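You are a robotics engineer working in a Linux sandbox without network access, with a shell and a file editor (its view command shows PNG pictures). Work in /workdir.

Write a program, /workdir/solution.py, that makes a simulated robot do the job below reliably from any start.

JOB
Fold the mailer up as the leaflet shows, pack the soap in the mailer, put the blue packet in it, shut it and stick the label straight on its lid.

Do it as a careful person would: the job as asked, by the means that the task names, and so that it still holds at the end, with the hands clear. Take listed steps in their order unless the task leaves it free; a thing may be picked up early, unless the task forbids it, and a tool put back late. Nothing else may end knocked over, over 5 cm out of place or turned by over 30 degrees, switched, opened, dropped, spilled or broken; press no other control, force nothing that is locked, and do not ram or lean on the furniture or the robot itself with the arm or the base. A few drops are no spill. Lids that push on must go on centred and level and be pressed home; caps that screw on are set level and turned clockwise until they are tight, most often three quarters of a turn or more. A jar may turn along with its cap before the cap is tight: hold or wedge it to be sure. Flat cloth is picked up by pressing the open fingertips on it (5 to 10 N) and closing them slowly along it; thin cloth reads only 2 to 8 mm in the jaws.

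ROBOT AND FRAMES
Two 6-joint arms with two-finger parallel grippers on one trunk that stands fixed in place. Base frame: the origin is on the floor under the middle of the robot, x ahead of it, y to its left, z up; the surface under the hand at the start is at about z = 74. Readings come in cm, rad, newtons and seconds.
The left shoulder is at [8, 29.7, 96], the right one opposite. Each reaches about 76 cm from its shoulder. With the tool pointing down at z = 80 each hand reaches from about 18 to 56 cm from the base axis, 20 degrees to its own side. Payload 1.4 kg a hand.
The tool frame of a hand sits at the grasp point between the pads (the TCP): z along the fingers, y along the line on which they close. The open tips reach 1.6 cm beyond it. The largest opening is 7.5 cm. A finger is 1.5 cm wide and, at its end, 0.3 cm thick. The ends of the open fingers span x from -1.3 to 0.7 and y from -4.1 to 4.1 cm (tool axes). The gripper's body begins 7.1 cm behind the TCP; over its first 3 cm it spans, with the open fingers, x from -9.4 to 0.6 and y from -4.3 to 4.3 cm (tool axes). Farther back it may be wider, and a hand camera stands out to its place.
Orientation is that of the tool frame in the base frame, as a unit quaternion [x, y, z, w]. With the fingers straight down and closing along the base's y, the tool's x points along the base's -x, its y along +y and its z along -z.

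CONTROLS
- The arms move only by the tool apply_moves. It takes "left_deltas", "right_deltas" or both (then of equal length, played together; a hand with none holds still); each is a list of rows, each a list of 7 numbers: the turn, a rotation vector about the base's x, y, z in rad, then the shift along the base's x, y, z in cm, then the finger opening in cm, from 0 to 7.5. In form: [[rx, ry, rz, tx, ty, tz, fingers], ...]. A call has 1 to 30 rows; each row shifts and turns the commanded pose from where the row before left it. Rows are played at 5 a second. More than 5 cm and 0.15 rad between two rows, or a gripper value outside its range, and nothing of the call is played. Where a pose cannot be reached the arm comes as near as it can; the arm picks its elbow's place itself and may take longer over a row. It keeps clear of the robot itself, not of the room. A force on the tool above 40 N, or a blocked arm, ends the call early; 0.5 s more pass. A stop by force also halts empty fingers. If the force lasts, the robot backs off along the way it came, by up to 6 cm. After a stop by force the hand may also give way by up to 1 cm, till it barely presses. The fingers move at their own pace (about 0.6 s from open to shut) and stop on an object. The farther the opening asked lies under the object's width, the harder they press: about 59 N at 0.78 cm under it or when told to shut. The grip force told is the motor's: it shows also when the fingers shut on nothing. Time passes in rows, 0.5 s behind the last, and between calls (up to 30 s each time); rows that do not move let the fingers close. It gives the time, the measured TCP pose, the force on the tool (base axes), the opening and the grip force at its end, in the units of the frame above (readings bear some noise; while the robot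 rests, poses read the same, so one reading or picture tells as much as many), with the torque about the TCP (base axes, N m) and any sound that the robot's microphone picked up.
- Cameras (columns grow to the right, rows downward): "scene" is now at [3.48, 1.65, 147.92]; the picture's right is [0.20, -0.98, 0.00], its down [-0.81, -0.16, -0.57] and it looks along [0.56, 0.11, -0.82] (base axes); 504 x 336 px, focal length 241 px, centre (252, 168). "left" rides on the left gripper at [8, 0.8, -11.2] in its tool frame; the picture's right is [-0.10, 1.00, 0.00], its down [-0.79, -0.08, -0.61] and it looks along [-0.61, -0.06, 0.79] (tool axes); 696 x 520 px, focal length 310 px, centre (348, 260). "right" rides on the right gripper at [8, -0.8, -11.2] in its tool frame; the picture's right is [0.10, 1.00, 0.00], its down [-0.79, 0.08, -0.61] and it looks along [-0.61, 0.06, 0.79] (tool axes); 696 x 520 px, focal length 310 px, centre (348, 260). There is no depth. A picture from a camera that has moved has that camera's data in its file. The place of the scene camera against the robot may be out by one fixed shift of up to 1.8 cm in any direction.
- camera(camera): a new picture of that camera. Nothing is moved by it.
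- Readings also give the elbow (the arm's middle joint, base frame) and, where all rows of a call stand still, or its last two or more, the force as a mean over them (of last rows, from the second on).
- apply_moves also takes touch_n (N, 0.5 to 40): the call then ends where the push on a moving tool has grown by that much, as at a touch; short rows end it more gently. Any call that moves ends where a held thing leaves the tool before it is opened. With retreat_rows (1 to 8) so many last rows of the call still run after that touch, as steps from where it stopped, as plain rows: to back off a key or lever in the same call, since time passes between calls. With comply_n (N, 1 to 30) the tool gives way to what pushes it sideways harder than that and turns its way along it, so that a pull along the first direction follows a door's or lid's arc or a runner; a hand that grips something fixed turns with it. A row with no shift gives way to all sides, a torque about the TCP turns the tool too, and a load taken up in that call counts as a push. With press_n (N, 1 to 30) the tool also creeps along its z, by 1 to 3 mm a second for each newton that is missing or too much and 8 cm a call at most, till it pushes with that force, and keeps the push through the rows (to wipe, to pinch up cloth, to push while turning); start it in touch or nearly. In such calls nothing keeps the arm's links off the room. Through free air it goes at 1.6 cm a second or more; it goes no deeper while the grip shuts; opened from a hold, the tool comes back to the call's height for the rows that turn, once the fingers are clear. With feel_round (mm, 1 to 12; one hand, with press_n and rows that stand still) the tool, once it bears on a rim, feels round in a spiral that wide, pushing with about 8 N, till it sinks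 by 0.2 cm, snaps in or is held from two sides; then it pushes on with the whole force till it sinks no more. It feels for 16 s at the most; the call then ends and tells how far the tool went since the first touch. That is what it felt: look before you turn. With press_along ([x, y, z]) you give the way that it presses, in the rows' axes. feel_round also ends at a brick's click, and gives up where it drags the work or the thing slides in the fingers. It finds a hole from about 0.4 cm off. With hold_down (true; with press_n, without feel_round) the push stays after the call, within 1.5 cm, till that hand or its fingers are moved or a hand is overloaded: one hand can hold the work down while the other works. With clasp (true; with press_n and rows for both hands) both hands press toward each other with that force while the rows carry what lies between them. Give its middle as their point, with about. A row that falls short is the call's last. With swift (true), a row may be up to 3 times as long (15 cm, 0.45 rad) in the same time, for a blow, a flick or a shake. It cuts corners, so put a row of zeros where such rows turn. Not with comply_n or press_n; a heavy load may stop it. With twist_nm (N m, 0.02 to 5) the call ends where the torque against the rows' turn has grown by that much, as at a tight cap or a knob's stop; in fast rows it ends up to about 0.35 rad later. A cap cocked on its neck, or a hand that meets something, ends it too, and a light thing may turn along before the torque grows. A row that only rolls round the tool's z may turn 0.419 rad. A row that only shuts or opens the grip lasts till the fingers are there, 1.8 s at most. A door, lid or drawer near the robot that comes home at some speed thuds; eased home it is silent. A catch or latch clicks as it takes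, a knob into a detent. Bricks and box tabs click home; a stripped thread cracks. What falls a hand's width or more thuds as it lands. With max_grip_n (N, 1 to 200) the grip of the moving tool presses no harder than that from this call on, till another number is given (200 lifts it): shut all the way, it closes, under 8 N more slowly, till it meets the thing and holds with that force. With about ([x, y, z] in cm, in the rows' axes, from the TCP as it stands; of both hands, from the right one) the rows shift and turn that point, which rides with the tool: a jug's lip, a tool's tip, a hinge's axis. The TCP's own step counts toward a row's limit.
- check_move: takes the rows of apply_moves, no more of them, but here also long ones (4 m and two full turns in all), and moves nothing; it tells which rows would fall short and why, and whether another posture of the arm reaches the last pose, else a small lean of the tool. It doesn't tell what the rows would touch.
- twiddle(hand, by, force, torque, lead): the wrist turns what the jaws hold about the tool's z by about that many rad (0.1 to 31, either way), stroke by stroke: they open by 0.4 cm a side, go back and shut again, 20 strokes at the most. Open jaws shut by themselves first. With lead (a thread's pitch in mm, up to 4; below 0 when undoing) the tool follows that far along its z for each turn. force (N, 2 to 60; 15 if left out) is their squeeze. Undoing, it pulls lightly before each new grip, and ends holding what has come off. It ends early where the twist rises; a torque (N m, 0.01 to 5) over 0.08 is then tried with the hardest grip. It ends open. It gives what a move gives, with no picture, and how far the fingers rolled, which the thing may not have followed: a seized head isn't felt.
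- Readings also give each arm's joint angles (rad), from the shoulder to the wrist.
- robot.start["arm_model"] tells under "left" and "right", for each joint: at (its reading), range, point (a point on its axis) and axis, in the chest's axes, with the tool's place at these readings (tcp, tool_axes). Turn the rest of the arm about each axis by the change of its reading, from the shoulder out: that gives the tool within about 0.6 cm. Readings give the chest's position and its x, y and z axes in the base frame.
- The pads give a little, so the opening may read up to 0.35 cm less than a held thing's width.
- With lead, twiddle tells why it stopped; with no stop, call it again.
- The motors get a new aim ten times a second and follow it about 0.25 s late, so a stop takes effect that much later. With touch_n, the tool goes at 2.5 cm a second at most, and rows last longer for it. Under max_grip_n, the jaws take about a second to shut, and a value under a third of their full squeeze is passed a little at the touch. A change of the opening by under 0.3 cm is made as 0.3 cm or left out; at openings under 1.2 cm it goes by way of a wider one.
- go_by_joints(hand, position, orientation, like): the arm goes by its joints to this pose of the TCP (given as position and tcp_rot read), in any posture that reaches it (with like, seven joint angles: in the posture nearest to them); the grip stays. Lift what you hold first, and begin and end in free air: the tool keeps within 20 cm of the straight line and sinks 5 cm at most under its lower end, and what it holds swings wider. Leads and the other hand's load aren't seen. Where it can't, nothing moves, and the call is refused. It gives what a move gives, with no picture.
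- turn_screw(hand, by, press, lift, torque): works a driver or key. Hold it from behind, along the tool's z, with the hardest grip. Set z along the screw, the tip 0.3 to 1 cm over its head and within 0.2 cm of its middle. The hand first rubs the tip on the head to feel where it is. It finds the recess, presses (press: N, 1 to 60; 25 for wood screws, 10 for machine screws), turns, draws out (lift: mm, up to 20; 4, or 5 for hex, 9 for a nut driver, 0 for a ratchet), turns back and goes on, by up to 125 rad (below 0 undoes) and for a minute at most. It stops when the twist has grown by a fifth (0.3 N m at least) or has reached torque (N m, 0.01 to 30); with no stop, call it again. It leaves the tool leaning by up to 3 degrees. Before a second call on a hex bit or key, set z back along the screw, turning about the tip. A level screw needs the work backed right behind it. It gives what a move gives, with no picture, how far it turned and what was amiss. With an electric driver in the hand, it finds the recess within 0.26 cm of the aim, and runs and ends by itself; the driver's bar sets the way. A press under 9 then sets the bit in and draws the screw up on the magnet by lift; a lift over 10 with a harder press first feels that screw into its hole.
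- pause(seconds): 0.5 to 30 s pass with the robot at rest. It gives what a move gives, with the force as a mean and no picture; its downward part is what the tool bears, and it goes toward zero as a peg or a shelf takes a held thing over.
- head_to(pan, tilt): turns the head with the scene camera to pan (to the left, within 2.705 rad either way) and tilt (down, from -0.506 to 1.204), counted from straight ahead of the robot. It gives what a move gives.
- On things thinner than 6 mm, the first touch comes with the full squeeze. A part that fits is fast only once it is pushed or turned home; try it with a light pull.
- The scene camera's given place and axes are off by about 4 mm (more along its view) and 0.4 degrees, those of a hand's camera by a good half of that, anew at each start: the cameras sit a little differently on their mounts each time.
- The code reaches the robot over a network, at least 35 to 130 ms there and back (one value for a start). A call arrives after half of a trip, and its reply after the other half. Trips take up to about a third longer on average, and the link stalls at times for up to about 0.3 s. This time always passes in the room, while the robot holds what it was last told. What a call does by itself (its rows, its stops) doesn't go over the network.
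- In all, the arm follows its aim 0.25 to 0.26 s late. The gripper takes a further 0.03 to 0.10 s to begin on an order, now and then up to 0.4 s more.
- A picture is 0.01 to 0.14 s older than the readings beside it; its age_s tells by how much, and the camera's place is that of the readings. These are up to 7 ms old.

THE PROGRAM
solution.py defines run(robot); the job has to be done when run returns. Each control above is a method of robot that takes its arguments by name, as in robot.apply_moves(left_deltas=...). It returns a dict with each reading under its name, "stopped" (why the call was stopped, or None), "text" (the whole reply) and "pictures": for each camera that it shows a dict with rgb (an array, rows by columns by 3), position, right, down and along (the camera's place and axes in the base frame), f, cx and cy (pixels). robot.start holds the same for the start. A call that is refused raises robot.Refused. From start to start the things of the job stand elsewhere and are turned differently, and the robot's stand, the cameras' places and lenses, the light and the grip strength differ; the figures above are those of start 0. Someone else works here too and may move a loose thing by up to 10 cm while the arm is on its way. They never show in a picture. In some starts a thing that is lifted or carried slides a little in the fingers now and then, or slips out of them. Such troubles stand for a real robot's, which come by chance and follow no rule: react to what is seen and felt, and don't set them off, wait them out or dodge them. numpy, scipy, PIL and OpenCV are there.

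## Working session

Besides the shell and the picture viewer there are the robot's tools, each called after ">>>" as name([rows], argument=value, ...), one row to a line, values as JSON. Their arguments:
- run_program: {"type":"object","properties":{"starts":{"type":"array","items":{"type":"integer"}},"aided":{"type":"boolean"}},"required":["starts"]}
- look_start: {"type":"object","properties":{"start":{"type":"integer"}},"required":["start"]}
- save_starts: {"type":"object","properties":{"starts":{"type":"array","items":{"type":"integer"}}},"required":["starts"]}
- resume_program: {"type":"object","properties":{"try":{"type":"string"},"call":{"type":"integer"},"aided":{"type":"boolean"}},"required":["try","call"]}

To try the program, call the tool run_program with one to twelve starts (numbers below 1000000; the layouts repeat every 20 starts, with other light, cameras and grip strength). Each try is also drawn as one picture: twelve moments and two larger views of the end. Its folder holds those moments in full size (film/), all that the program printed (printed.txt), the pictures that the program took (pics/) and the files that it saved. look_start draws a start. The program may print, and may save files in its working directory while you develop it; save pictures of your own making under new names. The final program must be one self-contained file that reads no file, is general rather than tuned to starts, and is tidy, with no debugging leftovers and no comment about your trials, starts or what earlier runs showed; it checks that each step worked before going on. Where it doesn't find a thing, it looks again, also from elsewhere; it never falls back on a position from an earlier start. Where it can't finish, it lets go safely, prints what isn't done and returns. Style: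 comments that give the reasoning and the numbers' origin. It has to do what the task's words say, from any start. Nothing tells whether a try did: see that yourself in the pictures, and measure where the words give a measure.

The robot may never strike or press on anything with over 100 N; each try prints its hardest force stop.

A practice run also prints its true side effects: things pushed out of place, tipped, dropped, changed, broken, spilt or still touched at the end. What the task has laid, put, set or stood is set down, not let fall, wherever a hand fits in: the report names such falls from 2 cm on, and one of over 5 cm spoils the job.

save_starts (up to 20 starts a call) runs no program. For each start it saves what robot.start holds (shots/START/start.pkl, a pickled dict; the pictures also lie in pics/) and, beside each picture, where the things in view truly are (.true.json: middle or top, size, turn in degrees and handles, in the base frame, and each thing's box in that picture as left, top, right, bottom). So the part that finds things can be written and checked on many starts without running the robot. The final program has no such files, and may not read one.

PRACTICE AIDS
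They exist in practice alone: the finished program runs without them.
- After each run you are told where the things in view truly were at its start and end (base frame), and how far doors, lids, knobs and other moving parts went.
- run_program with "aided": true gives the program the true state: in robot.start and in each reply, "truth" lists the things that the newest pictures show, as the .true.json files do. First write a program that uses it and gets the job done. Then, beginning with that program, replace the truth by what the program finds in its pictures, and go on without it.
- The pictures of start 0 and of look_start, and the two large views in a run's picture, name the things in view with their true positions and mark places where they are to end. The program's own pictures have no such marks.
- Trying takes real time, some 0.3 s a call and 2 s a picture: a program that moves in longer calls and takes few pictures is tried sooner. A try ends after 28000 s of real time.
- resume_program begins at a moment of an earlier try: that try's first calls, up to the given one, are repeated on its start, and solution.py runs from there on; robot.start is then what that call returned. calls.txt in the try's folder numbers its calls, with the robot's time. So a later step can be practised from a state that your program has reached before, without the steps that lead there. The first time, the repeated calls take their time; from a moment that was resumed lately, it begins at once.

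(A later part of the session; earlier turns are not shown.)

```bash
cd /workdir; wc -l dev/lib/*.py; cat dev/mk.sh
```

```text
  219 dev/lib/a_geom.py
   94 dev/lib/b_mailer.py
  276 dev/lib/c_vision.py
   79 dev/lib/d_room.py
   99 dev/lib/d_things.py
  454 dev/lib/e_rig.py
  470 dev/lib/f_tray.py
  336 dev/lib/g_pack.py
  172 dev/lib/h_main.py
 2199 total
#!/bin/bash
# mk.sh ["python lines appended"]
cd /workdir; cat dev/lib/*.py dev/dbg.py > solution.py; for l in "$@"; do echo "$l" >> solution.py; done; python3 -c "import solution"
```

```bash
cd /workdir; cat dev/lib/a_geom.py dev/lib/b_mailer.py dev/lib/e_rig.py
```

```text
import re
from functools import cached_property
from itertools import product

import cv2
import numpy as np
from scipy.ndimage import map_coordinates
from scipy.optimize import least_squares
from scipy.spatial.distance import cdist
from scipy.spatial.transform import Rotation

TABLE = 74.0            # height of the table top; the calibration absorbs what it is off by
UP = np.array([0.0, 0.0, 1.0])


class Failed(Exception):
    """A step of the job could not be done."""


# --------------------------------------------------------------------------- geometry
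# Poses are 4 x 4 matrices, lengths are in cm and angles in degrees (joints: rad).

def shift(x=0.0, y=0.0, z=0.0):
    T = np.eye(4)
    T[:3, 3] = x, y, z
    return T


def turn(axis, degrees):
    """A turn about coordinate axis 0, 1 or 2."""
    c, s = np.cos(np.radians(degrees)), np.sin(np.radians(degrees))
    i, j = (axis + 1) % 3, (axis + 2) % 3
    T = np.eye(4)
    T[i, i], T[i, j], T[j, i], T[j, j] = c, -s, s, c
    return T


def rx(degrees):
    return turn(0, degrees)


def ry(degrees):
    return turn(1, degrees)


def rz(degrees):
    return turn(2, degrees)


def pose(rotation, position):
    T = shift(*position)
    T[:3, :3] = rotation
    return T


def twist(v):
    """The pose given by a shift and a rotation vector in degrees."""
    return pose(cv2.Rodrigues(np.radians(np.asarray(v[3:6], float)))[0], v[:3])


def inv(T):
    return pose(T[:3, :3].T, -T[:3, :3].T @ T[:3, 3])


def at(T, points):
    return np.asarray(points, float) @ T[:3, :3].T + T[:3, 3]


def step_between(A, B):
    """Shift and rotation vector (rad) from pose A to pose B, in the outer axes."""
    return B[:3, 3] - A[:3, 3], Rotation.from_matrix(B[:3, :3] @ A[:3, :3].T).as_rotvec()


def blend(A, B, t):
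    d, w = step_between(A, B)
    return pose(cv2.Rodrigues(w * t)[0] @ A[:3, :3], A[:3, 3] + d * t)


def on_table(x, y, yaw):
    return shift(x, y, TABLE) @ rz(yaw)


def yaw_of(T):
    return np.degrees(np.arctan2(T[1, 0], T[0, 0]))


def wrap(degrees, period=360):
    return (degrees + period / 2) % period - period / 2


def alike(A, B, distance, degrees):
    """Whether two poses on the table are within this distance and this turn of each other."""
    return np.linalg.norm(A[:2, 3] - B[:2, 3]) < distance and abs(yaw_of(inv(A) @ B)) < degrees


def as_balls(points):
    """Points as balls (x, y, z, radius) of no size."""
    return np.c_[points, np.zeros(len(points))]


def unit(v):
    v = np.asarray(v, float)
    return v / np.maximum(np.linalg.norm(v, axis=-1, keepdims=True), 1e-9)


DOWN = ry(180)          # fingers down, hand camera toward the robot
TIP = 1.6               # the fingertips' reach beyond the TCP
FINGERTIP = TIP * UP
NO_LOAD = np.zeros((0, 3))


# --------------------------------------------------------------------------- the arms

class Arm:
    """Kinematics of one arm, and the difference between its readings and the truth.

    The link lengths and joint ranges are those of robot.start["arm_model"].
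    """

    UPPER, FORE, FORE_BEND, WRIST = 26.4, 25.224, 0.2402, 7.4
    HAND = np.array([4.4, 0.0, 16.63])
    LOW = np.array([-2.583, -1.536, 0.36, -1.536, 0.035, -2.059])    # elbow: short of straight
    HIGH = np.array([3.019, 2.059, 3.054, 1.536, 3.107, 2.059])
    # Likely size of each error: six joint zeros (degrees), the foot's place (cm), and the
    # camera's shift (cm) and turn (degrees) on its mount.
    SPREAD = np.array([1.2, 0.4, 0.5, 3, 3, 3, 1.0, 1.0, 0.4, 0.3, 0.3, 0.5, 0.2, 0.2, 0.2])
    SAG = np.radians(0.4)   # the wrist gives about this much under a level hand's weight

    def __init__(self, name, start):
        self.name = name
        self.side = 1 if name == "left" else -1
        self.foot = np.array([6.0, 30.0 * self.side, 96.0])
        self.error = np.zeros(15)
        self.end = "-" if name == "left" else "+"       # the end of the mailer on its side
        self.anchor = None                      # while it is at work: the frame that it works in
        self.load = NO_LOAD                     # the corners of what it carries, in the tool's frame
        self.take_reading(start)
        self.command = self.reading.copy()      # the commanded pose, as the robot counts it
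        self.gap_command = min(self.gap, 7.5)
        self.mount = inv(self.reading) @ camera_pose(start["pictures"][name])

    def take_reading(self, reply):
        rotation = Rotation.from_quat(reply[self.name + "_tcp_rot"]).as_matrix()
        self.reading = pose(rotation, reply[self.name + "_position"])
        self.force = np.array(reply[self.name + "_ft_force"], float)
        self.gap = float(reply[self.name + "_finger_gap"])

    def frames(self, q):
        """Poses of the shoulder, elbow, the two wrist joints and the TCP."""
        d = np.degrees(q)
        bend = np.degrees(self.FORE_BEND)
        shoulder = shift(*self.foot) @ rz(-self.side * d[0]) @ shift(x=2.0)
        elbow = shoulder @ ry(d[1]) @ shift(z=self.UPPER)
        wrist = elbow @ ry(d[2] - bend) @ shift(z=self.FORE)
        knuckle = wrist @ ry(d[3] + bend) @ shift(z=self.WRIST)
        tcp = knuckle @ rx(self.side * (90 - d[4])) @ rz(-self.side * d[5]) @ shift(*self.HAND)
        return shoulder, elbow, wrist, knuckle, tcp

    def joints(self, T):
        """Inverse kinematics, elbow up. Beyond reach, the elbow angle falls out of range."""
        R = T[:3, :3]
        knuckle = T[:3, 3] - R @ self.HAND - self.foot
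        yaw = np.arctan2(knuckle[1], knuckle[0])
        out = np.array([np.cos(yaw), np.sin(yaw), 0.0])
        pitch = (np.arctan2(R[:, 2] @ out, R[2, 2]) + 0.5) % (2 * np.pi) - 0.5
        swing = np.arcsin(np.clip(R[1, 2] * out[0] - R[0, 2] * out[1], -1, 1))
        axis = np.cos(pitch) * out - np.sin(pitch) * UP
        roll = np.arctan2(R[:, 1] @ axis, R[:, 0] @ axis)
        r = knuckle @ out - 2.0 - self.WRIST * np.sin(pitch)
        h = knuckle[2] - self.WRIST * np.cos(pitch)
        c = (r * r + h * h - self.UPPER ** 2 - self.FORE ** 2) / (2 * self.UPPER * self.FORE)
        bend = np.arccos(np.clip(c, -1, 1)) - max(c - 1, 0)
        lift = np.arctan2(r, h) - np.arctan2(self.FORE * np.sin(bend),
                                             self.UPPER + self.FORE * np.cos(bend))
        elbow = bend + self.FORE_BEND
        return np.array([-self.side * yaw, lift, elbow, pitch - lift - elbow,
                         np.pi / 2 + self.side * swing, self.side * roll])

    def joint_errors(self, q, error):
        pitch = q[1] + q[2] + q[3]
        sag = [0, 0, 0, np.sin(pitch), -0.5 * np.cos(pitch) * np.cos(q[4]), 0]
        return np.radians(error[:6]) + self.SAG * np.array(sag)

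    def to_true(self, reading, error=None):
        error = self.error if error is None else error
        q = self.joints(reading)
        return shift(*error[6:9]) @ self.frames(q + self.joint_errors(q, error))[-1]

    def motor_joints(self, T):
        """The joint readings at which the tool truly has pose T."""
        q = self.joints(shift(*-self.error[6:9]) @ T)
        return q - self.joint_errors(q, self.error)

    def to_reading(self, T):
        return self.frames(self.motor_joints(T))[-1]

    def camera_at(self, reading, error=None):
        error = self.error if error is None else error
        return self.to_true(reading, error) @ self.mount @ twist(error[9:])

    def slack(self, T):
        """How far (rad) the tightest joint is from its end with the tool at T."""
        q = self.motor_joints(T)
        return min((q - self.LOW).min(), (self.HIGH - q).min())

    @property
    def here(self):
        return self.to_true(self.reading)

    @property
    def aim(self):
        return self.to_true(self.command)


def camera_pose(picture):
    return pose(np.array([picture["right"], picture["down"], picture["along"]]).T,
                picture["position"])


# --------------------------------------------------------------------------- the mailer
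# Mailer frame: origin on the table under the middle of the floor panel, x along its length,
# y toward the lid. The outlines were measured on a top view of the flat blank.

CARD = 0.3
WALL_Y, LID_Y, TUCK_Y, TUCK_END = 5.15, 10.45, 20.42, 25.05
EAR_X, SIDE_X, RIM_X, INNER_X, INNER_END, WING_X = 8.98, 9.33, 14.62, 15.31, 20.36, 8.18


def _panels():
    """name -> (parent, hinge frame whose x is the crease, outline on the flat blank)."""
    def both(half):
        return half + [(-x, y) for x, y in half[::-1]]

    def hinge(x, y, yaw):
        return shift(x, y, CARD / 2) @ rz(yaw)

    panels = {
        "floor": (None, None, both([(SIDE_X, -WALL_Y), (SIDE_X, WALL_Y)])),
        "front": ("floor", hinge(0, -WALL_Y, 180),
                  both([(0.5, -9.45), (1.05, -10.4), (EAR_X, -10.4), (EAR_X, -WALL_Y)])),
        "back": ("floor", hinge(0, WALL_Y, 0), both([(EAR_X, WALL_Y), (EAR_X, LID_Y)])),
        "lid": ("back", hinge(0, LID_Y, 0), both([(WING_X, LID_Y), (WING_X, TUCK_Y)])),
        "tuck": ("lid", hinge(0, TUCK_Y, 0),
                 both([(7.75, TUCK_Y), (7.7, 23.47), (7.05, 24.46), (6.09, TUCK_END)])),
    }
    ear = [(EAR_X, 5.42), (13.4, 5.42), (13.7, 5.75), (13.7, 8.63), (11.2, 10.08), (EAR_X, 10.23)]
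    wing = [(WING_X, 10.65), (9.56, 11.04), (11.06, 12.44), (12.57, 14.82), (12.57, 18.19),
            (WING_X, 19.74)]
    for s, tag in ((1, "+"), (-1, "-")):
        for name, parent, x, outline in (
                ("front ear", "front", EAR_X, [(x, -y) for x, y in ear[::-1]]),
                ("back ear", "back", EAR_X, ear),
                ("wing", "lid", WING_X, wing),
                ("side", "floor", SIDE_X, [(SIDE_X, -5.3), (RIM_X, -5.3), (RIM_X, 5.3), (SIDE_X, 5.3)]),
                ("rim", "side" + tag, RIM_X,
                 [(RIM_X, -4.9), (INNER_X, -4.87), (INNER_X, 4.87), (RIM_X, 4.9)]),
                ("inner", "rim" + tag, INNER_X,
                 [(INNER_X, -4.87), (INNER_END, -4.59), (INNER_END, 4.59), (INNER_X, 4.87)])):
            panels[name + tag] = (parent, hinge(s * x, 0, -90 * s),
                                  [(s * u, v) for u, v in outline][::s])
    return {name: (parent, frame, np.array(outline))
            for name, (parent, frame, outline) in panels.items()}


PANELS = _panels()


class Mailer:
    """Where the mailer lies, how far each crease is folded, and how far it is rocked back."""

    def __init__(self, x, y, yaw):
        self.state = dict.fromkeys(PANELS, 0.0)
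        self.state.update(x=x, y=y, yaw=yaw, rock=0.0)

    def __getitem__(self, key):
        return self.state[key]

    def changed(self, changes):
        other = Mailer(0, 0, 0)
        other.state = {**self.state, **changes}
        return other

    def moved(self, frame):
        return self.changed(dict(x=frame[0, 3], y=frame[1, 3], yaw=yaw_of(frame)))

    @property
    def frame(self):
        return on_table(self["x"], self["y"], self["yaw"])

    def placements(self):
        """For each panel, the pose that takes flat-blank coordinates to the room."""
        placed = {}
        for name, (parent, hinge, _) in PANELS.items():
            if parent is None:
                placed[name] = self.frame @ shift(y=WALL_Y) @ rx(-max(self["rock"], 0)) @ shift(y=-WALL_Y)
            elif self[name]:
                placed[name] = placed[parent] @ hinge @ rx(self[name]) @ inv(hinge)
            else:
                placed[name] = placed[parent]
        return placed

    def balls(self):
        """Points along all its edges."""
        points = np.vstack([at(T, np.vstack([EDGE_SAMPLES[name][0][::4], facing(PANELS[name][2], T, T)]))
                            for name, T in self.placements().items()])
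        return as_balls(points)


def folded(angles):
    """The panels' placements in the mailer's own frame, with the given creases folded."""
    return {name: shift(z=-TABLE) @ T for name, T in Mailer(0, 0, 0).changed(angles).placements().items()}


# --------------------------------------------------------------------------- moving

def hand(x, y, z, yaw=0, lean=0, pitch=0, gap=0, tip=0.0, finger=0, up=0.0):
    """A (pose, gap) for the right hand that has a point of its fingers at x, y, z.

    Unturned, it points down, closes along x and has its camera toward -y. lean tilts the wrist
    along the closing line and pitch toward the camera. The point lies tip along the fingertips'
    edge and up over it: midway between the pads, or on that of finger +1 or -1.
    """
    T = shift(x, y, z) @ rz(yaw) @ ry(lean) @ rx(pitch) @ rz(90) @ DOWN
    return T @ shift(-tip, finger * gap / 2, up - TIP), gap


def moved(T, grip):
    return T @ grip[0], grip[1]


def mirrored(arm, T):
    """Poses are written for the right hand; the left takes their mirror image."""
    return T if arm.side < 0 else np.diag([-1, 1, 1, 1]) @ T @ np.diag([1, -1, 1, 1])


def placed(frame, arm, way):
    return [(None if T is None else frame @ mirrored(arm, T), gap) for T, gap in way]


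STAY = (None, None)
PANS = (0.1, 0.5, -0.35)    # the head's usual turn, and those for another look


class Rig:
    """The robot, moved and read in true (calibrated) coordinates."""

    def __init__(self, robot):
        self.robot = robot
        self.left, self.right = Arm("left", robot.start), Arm("right", robot.start)
        self.arms = self.left, self.right
        self.reply = robot.start
        self.scene_fix = np.eye(4)
        self.pan = None
        self.mailer = None          # the latest estimate of its state
        self.clicks = 0             # how many have been heard
        self.blocks = {}            # other things to keep clear of
        self.table = None           # the outline of the table top
        self.sites = {}             # where the mailer is to lie for each stage

    def note(self, reply):
        self.reply = reply
        self.clicks += reply["text"].count("click")
        for arm in self.arms:
            arm.take_reading(reply)
        return reply

    def steps(self, ways, speed):
        """For each arm, the (reading, gap) that it is to have after each row.

        The arms pass their (pose, gap) waypoints in step; None keeps what went before. speed is
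        in cm a second; a hand turns 3 degrees in the time that it goes 1 cm.
        """
        steps = {arm: [] for arm in ways}
        last = {arm: (arm.command, arm.gap_command) for arm in ways}
        for k in range(max(map(len, ways.values()))):
            legs, count = {}, 1
            for arm, way in ways.items():
                T, gap = way[k] if k < len(way) else (None, None)
                A, B = last[arm][0], last[arm][0] if T is None else arm.to_reading(T)
                last[arm] = B, last[arm][1] if gap is None else float(gap)
                legs[arm] = A, B
                d, w = map(np.linalg.norm, step_between(A, B))
                count = max(count, int(np.ceil(max(d / min(speed / 5, 4.0),
                                                   w / min(np.radians(3 * speed / 5), 0.13)))))
            for arm, (A, B) in legs.items():
< truncated lines 386-449 >

    def swing(self, arm, T, gap=None, start=None):
        """Waypoints to T along which the joints turn evenly, and so stay within their ranges."""
        a = arm.joints(arm.command) if start is None else arm.motor_joints(start)
        b = arm.motor_joints(T)
        count = int(np.abs((b - a) * [1.2, 1.2, 1, 1, 1, 0.8]).max() / 0.1) + 1
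        return [(arm.to_true(arm.frames(a + (b - a) * (k + 1) / count)[-1]), gap)
                for k in range(count)]

    def other(self, arm):
        return self.right if arm is self.left else self.left

    def gaps(self, arm, balls, mailer=None, others=None):
        """name -> each ball's distance from that part of the room.

        mailer and others (the other arm's balls) stand in for how these are now.
        """
        other, mailer = self.other(arm), mailer or self.mailer
        if others is None:
            others = arm_balls(other, other.here, other.gap)
        gaps = {name: block.gaps(balls) for name, block in self.blocks.items()}
        gaps["table"] = balls[:, 2] - balls[:, 3] - TABLE
        # The robot holds a hand back when it comes within about 2 cm of the robot's own parts.
        gaps["trunk"] = TRUNK.gaps(balls) - 2.0
        gaps["arm"] = ball_gaps(balls, others) - 2.0
        if mailer is not None:
            gaps.update(panel_gaps(mailer, balls))
        return gaps

    def choose(self, arm, options, mailers=(), beside=()):
        """The way, out of (cost, way) options, that best keeps its distance and stays in reach.

        mailers are the mailer's states along the way (or, for one pose, while the hand stays
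        there), and beside is the other arm's way. The fingertips are meant to touch.
        """
        other = self.other(arm)
        others = np.vstack([arm_balls(other, T, gap) for T, gap in beside or [(self.rest_pose(other), 0)]])
        mailers = list(mailers) or [self.mailer]
        best, chosen = -np.inf, None
        for cost, way in sorted(options, key=lambda option: option[0]):
            room = min([2.0] + [10 * arm.slack(T) - 0.8 for T, _ in way])
            for k in range(max(len(way), len(mailers))):
                if room - cost <= best:
                    break
                balls = arm_balls(arm, *way[min(k, len(way) - 1)])
                for name, gap in self.gaps(arm, balls, mailers[min(k, len(mailers) - 1)], others).items():
                    room = min(room, (gap + TOUCHING if name in PANELS or name == "table" else gap).min())
            if room - cost > best and room > -0.6:
                best, chosen = room - cost, way
        if chosen is None:
            raise Failed(f"no room for the {arm.name} hand")
        return chosen

    def clearance(self, arm, balls):
        return min(gap.min() for gap in self.gaps(arm, balls).values())

    def route(self, arm, goal, gap):
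        """Waypoints of a short way to goal that keeps clear of everything known."""
        start, gaps = arm.aim, {gap, arm.gap_command}

        def balls(T):
            return np.vstack([arm_balls(arm, T, g) for g in gaps] + [as_balls(at(T, arm.load))])

        for name, room in self.gaps(arm, arm_balls(arm, goal, gap)).items():
            if room.min() < -0.7:
                raise Failed(f"the {name} is in the {arm.name} hand's way")
        ends = [(T[:3, 3], self.clearance(arm, balls(T))) for T in (start, goal)]

        def leg(A, B):
            """The waypoints, and by how much they come too near to something."""
            way = self.swing(arm, B, gap, A)
            last, worst = A, 0.0
            for T, _ in way:
                for P in (blend(last, T, 0.5), T):
                    wanted = min([2.0] + [room - 0.2 + 0.15 * np.linalg.norm(P[:3, 3] - p) for p, room in ends])
                    worst = max(worst, wanted - self.clearance(arm, balls(P)))
                if worst > 1:
                    break
                last = T
            return way, worst

        def stages(T, outward):
            """Poses over, beside and before T that the hand can go to straight."""
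            found = [(T, [], 0.0)]
            for x, y, z in ((0, 0, 6), (0, 7, 3), (-5, 0, 5), (0, 0, 14), (0, 12, 10), (-7, 8, 8), (0, 0, 21),
                            (0, 20, 6), (-4, 14, 18)):
                S = shift(x, y * arm.side, z) @ T
                if arm.slack(S) > 0.02:
                    found.append((S, *(leg(T, S) if outward else leg(S, T))))
            return [stage for stage in found if stage[2] <= 1]

        best = leg(start, goal)
        if best[1] > 0:
            arriving = stages(goal, False)
            pairs = [(a, b) for a in stages(start, True) for b in arriving][1:]
            pairs.sort(key=lambda pair: 30 * (pair[0][2] + pair[1][2]) + np.linalg.norm(
                np.diff([T[:3, 3] for T in (start, pair[0][0], pair[1][0], goal)], axis=0), axis=1).sum())
            for (A, first, miss_a), (B, last, miss_b) in pairs:
                if max(miss_a, miss_b) < best[1]:
                    middle, miss = leg(A, B)
                    if miss < best[1]:
                        best = first + middle + last, max(miss, miss_a, miss_b)
        if best[1] > 1:
            raise Failed(f"no free way for the {arm.name} hand")
        return best[0]

    def travel(self, arm, T, gap=None, speed=22.0):
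        """Go through free air to T."""
        if arm.slack(T) < 0:
            raise Failed(f"a place is out of the {arm.name} hand's reach")
        gap = arm.gap_command if gap is None else gap
        try:
            way = self.route(arm, T, gap)
        except Failed:
            other = self.other(arm)
            if other.anchor is not None:
                raise
            self.follow({other: self.route(other, self.rest_pose(other), other.gap_command)}, speed)
            way = self.route(arm, T, gap)
        if self.follow({arm: way}, speed):
            raise Failed(f"the {arm.name} hand was stopped on its way")
        if np.linalg.norm(arm.command[:3, 3] - arm.reading[:3, 3]) > 0.4:
            # Pressing, and rows that fall short, shift the robot's own count of the command.
            arm.command = arm.reading.copy()
            self.go(arm, T)

    def work_frame(self, arm):
        return self.mailer.frame if arm.anchor is None else arm.anchor

    def engage(self, arm):
        """From now on the hand is at work on the mailer as it now lies."""
        arm.anchor = self.mailer.frame

    def approach(self, arm, grip):
        """Travel to a pose given in the mailer's frame."""
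        self.travel(arm, *placed(self.mailer.frame, arm, [grip])[0])

    def move(self, arm, way, speed=6.0, **options):
        """Play waypoints given in the mailer's frame."""
        if self.follow({arm: placed(self.work_frame(arm), arm, way)}, speed, **options):
            raise Failed(f"the {arm.name} hand was stopped")

    def pinch(self, arm, force, what):
        """Shut the fingers on card."""
        self.move(arm, [(None, 0)] * 5, max_grip_n=force)
        if arm.gap < CARD / 2:
            raise Failed(f"the {what} was missed")

    def carry(self, arm, grip, site):
        """Take the mailer to a site by the hand that grips it."""
        self.mailer = self.mailer.moved(site @ inv(arm.anchor) @ self.mailer.frame)
        arm.anchor = site
        self.move(arm, [grip], 8)
        if arm.gap < CARD / 2:
            raise Failed("the mailer slipped out of the fingers")

    def fingertip(self, arm, tip=0.0, finger=0):
        """Where a fingertip is, in the terms of hand()."""
        return at(mirrored(arm, inv(self.work_frame(arm)) @ arm.here), [tip, -finger * arm.gap / 2, TIP])

    def press(self, arm, force):
        """Press straight down, and go on pressing while the other hand works."""
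        self.follow({arm: [STAY] * 6}, press_n=force, press_along=[0, 0, -1], hold_down=True)
        self.engage(arm)

    def lift_off(self, arm, height=3.0):
        self.go(arm, shift(z=height) @ arm.aim)
        arm.command, arm.anchor = arm.reading.copy(), None

    def rest(self, arm):
        if not alike(arm.here, self.rest_pose(arm), 4, 15):
            self.travel(arm, self.rest_pose(arm))

    def wait(self, seconds=0.5):
        self.note(self.robot.pause(seconds=seconds))

    def look(self, arm):
        picture = self.robot.camera(camera=arm.name)["pictures"][arm.name]
        reading = camera_pose(picture) @ inv(arm.mount)
        view = View(picture, arm.camera_at(reading))
        view.reading = reading
        if self.table is not None:
            view.keep_to(self.table)
        return view

    def overview(self, pan=PANS[0]):
        if pan != self.pan:
            self.note(self.robot.head_to(pan=pan, tilt=1.05))
            self.pan = pan
        picture = self.robot.camera(camera="scene")["pictures"]["scene"]
        view = View(picture, camera_pose(picture) @ self.scene_fix)
        if self.table is not None:
            view.keep_to(self.table)
        return view

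    def expect(self, angles):
        self.mailer = self.mailer.changed(angles)

    def see(self, loose=(), guesses=({},)):
        """Look where the mailer is now, and how the creases named in loose stand.

        guesses are the ways in which it may differ from what is expected; the best fit counts.
        """
        spreads = {"x": 1.0, "y": 1.0, "yaw": 4.0, **dict.fromkeys(loose, 6.0)}
        views = [self.overview()]
        for arm in self.arms:
            x, y, z = at(inv(arm.camera_at(arm.reading)), self.mailer.frame[:3, 3])
            if np.hypot(x, y) < 1.1 * z < 50:
                views.append(self.look(arm))
        fits = [fit_mailer(views, self.mailer.changed(guess), spreads) for guess in guesses]
        if min(misfit(views[0], fit) for fit in fits) > 0.06:       # it may have been moved
            fits += [fit_mailer(views, search_mailer(views[0], self.mailer.changed(guess)), spreads)
                     for guess in guesses]
        # The first guess is the likeliest; another has to fit better by 3 square cm.
        best = fits[np.argmax([agreement(views, fit) + 3 * (k % len(guesses) == 0) for k, fit in enumerate(fits)])]
        if misfit(views[0], best) > 0.25:
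            raise Failed("the mailer does not look as it should")
        self.mailer = best
        return best

    def rest_pose(self, arm):
        """High and to the side: clear of the table's things and of the scene camera's view."""
        return shift(22, 52 * arm.side, 96) @ rz(50 * arm.side) @ DOWN


# --------------------------------------------------------------------------- calibration

def calibration_poses(arm, target, count):
    """Tool poses whose camera looks at the target, with wrist postures as unlike as can be."""
    rng = np.random.default_rng(0)
    options = []
    for _ in range(1500):
        R = rz(rng.uniform(-180, 180)) @ rx(rng.uniform(-35, 35)) @ ry(rng.uniform(-35, 25)) @ DOWN
        sight = R[:3, :3] @ unit([-0.4, 0, 0.92])       # the middle of what the fingers leave free
        T = shift(*(target - rng.uniform(22, 32) * sight - at(R, arm.mount[:3, 3]))) @ R
        hand = at(T, [[0, 0, 0], [10, 0, -12], [-9, 0, -8], [-4, 0, -20]])
        # Over the label feeder, and short of the leaflet that stands behind the blank.
        if T[2, 3] > TABLE + 11 and hand[:, 0].max() < 54 and hand[:, 0].min() > 20 \
                and sight[2] < -0.65 and arm.slack(T) > 0.2:
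            options.append(T)
    if len(options) < count:
        raise Failed("the mailer lies out of the hands' reach")
    postures = np.array([arm.joints(T) * [1.5, 1, 1, 1.5, 1.5, 0.7] for T in options])
    chosen = [int(np.argmax([T[2, 3] - 10 * T[2, 2] for T in options]))]
    while len(chosen) < count:
        chosen.append(int(np.linalg.norm(postures[:, None] - postures[chosen], axis=2).min(1).argmax()))
    return [options[k] for k in sorted(chosen, key=lambda k: postures[k, 5])]


def fit_errors(arms, shots, mailer):
    """Fit the arms' errors and the blank's place to camera poses measured against the blank.

    Each shot is (arm, tool reading, camera pose in the blank's frame, weights). Returns the
    blank and how badly each shot fits.
    """
    def unpack(v):
        errors = {arm: v[3 + 15 * k:18 + 15 * k] * Arm.SPREAD for k, arm in enumerate(arms)}
        return errors, Mailer(mailer["x"] + 3 * v[0], mailer["y"] + 3 * v[1], mailer["yaw"] + 3 * v[2])

    def misses(v):
        errors, blank = unpack(v)
        rows = []
        for arm, reading, camera, weights in shots:
            d, w = step_between(np.eye(4), inv(blank.frame @ camera) @ arm.camera_at(reading, errors[arm]))
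            rows.append(weights @ np.r_[d, np.degrees(w)])
        return np.array(rows)

    v = np.concatenate([np.zeros(3)] + [arm.error / Arm.SPREAD for arm in arms])
    v = least_squares(lambda v: np.r_[misses(v).ravel(), v], v, max_nfev=5).x
    errors, blank = unpack(v)
    for arm in arms:
        arm.error = errors[arm]
    return blank, np.sqrt((misses(v) ** 2).mean(1))


def sight_blank(rig):
    """A view from the head, and the flat blank as that view has it."""
    for pan in PANS:
        scene = rig.overview(pan)
        scene.keep_to(table_outline(scene))
        blank = find_blank(scene)
        if blank is not None:
            return scene, fit_mailer([scene], blank, dict(x=1, y=1, yaw=3))
    raise Failed("no flat mailer is in sight")


def calibrate(rig):
    """Find the flat blank and use it as a target to learn where hands and cameras truly are."""
    rig.scene_fix = np.eye(4)
    for arm in rig.arms:
        arm.error = np.zeros(15)
    rig.follow({arm: rig.swing(arm, rig.rest_pose(arm), 0) for arm in rig.arms}, 22)
    scene, first = sight_blank(rig)
    blank, shots = first, []
    for arm in rig.arms:
        for T in calibration_poses(arm, at(blank.frame, [0, 4, 0]), 7):
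            rig.follow({arm: rig.swing(arm, T) + [STAY] * 2}, 22)
            view = rig.look(arm)
            weights = locate_camera(view, blank, (40, 25, 12, 5, 3))
            if weights is not None:
                shots.append((arm, view.reading, inv(blank.frame) @ view.camera, weights))
                if sum(shot[0] is arm for shot in shots) == 1:
                    blank, _ = fit_errors(rig.arms, shots, blank)
        rig.follow({arm: rig.swing(arm, rig.rest_pose(arm))}, 22)
    if not alike(sight_blank(rig)[1].frame, first.frame, 0.3, 1):
        raise Failed("the blank was moved during the calibration")
    blank, misses = fit_errors(rig.arms, shots, blank)
    while misses.max() > 3:         # three times what the arm's own scatter explains
        del shots[misses.argmax()]
        blank, misses = fit_errors(rig.arms, shots, blank)
    if any(sum(shot[0] is arm for shot in shots) < 4 for arm in rig.arms):
        raise Failed("the hands' cameras did not see the blank well")
    told = scene.camera
    locate_camera(scene, blank, (8, 4, 3))
    rig.scene_fix = inv(told) @ scene.camera
    return blank
```

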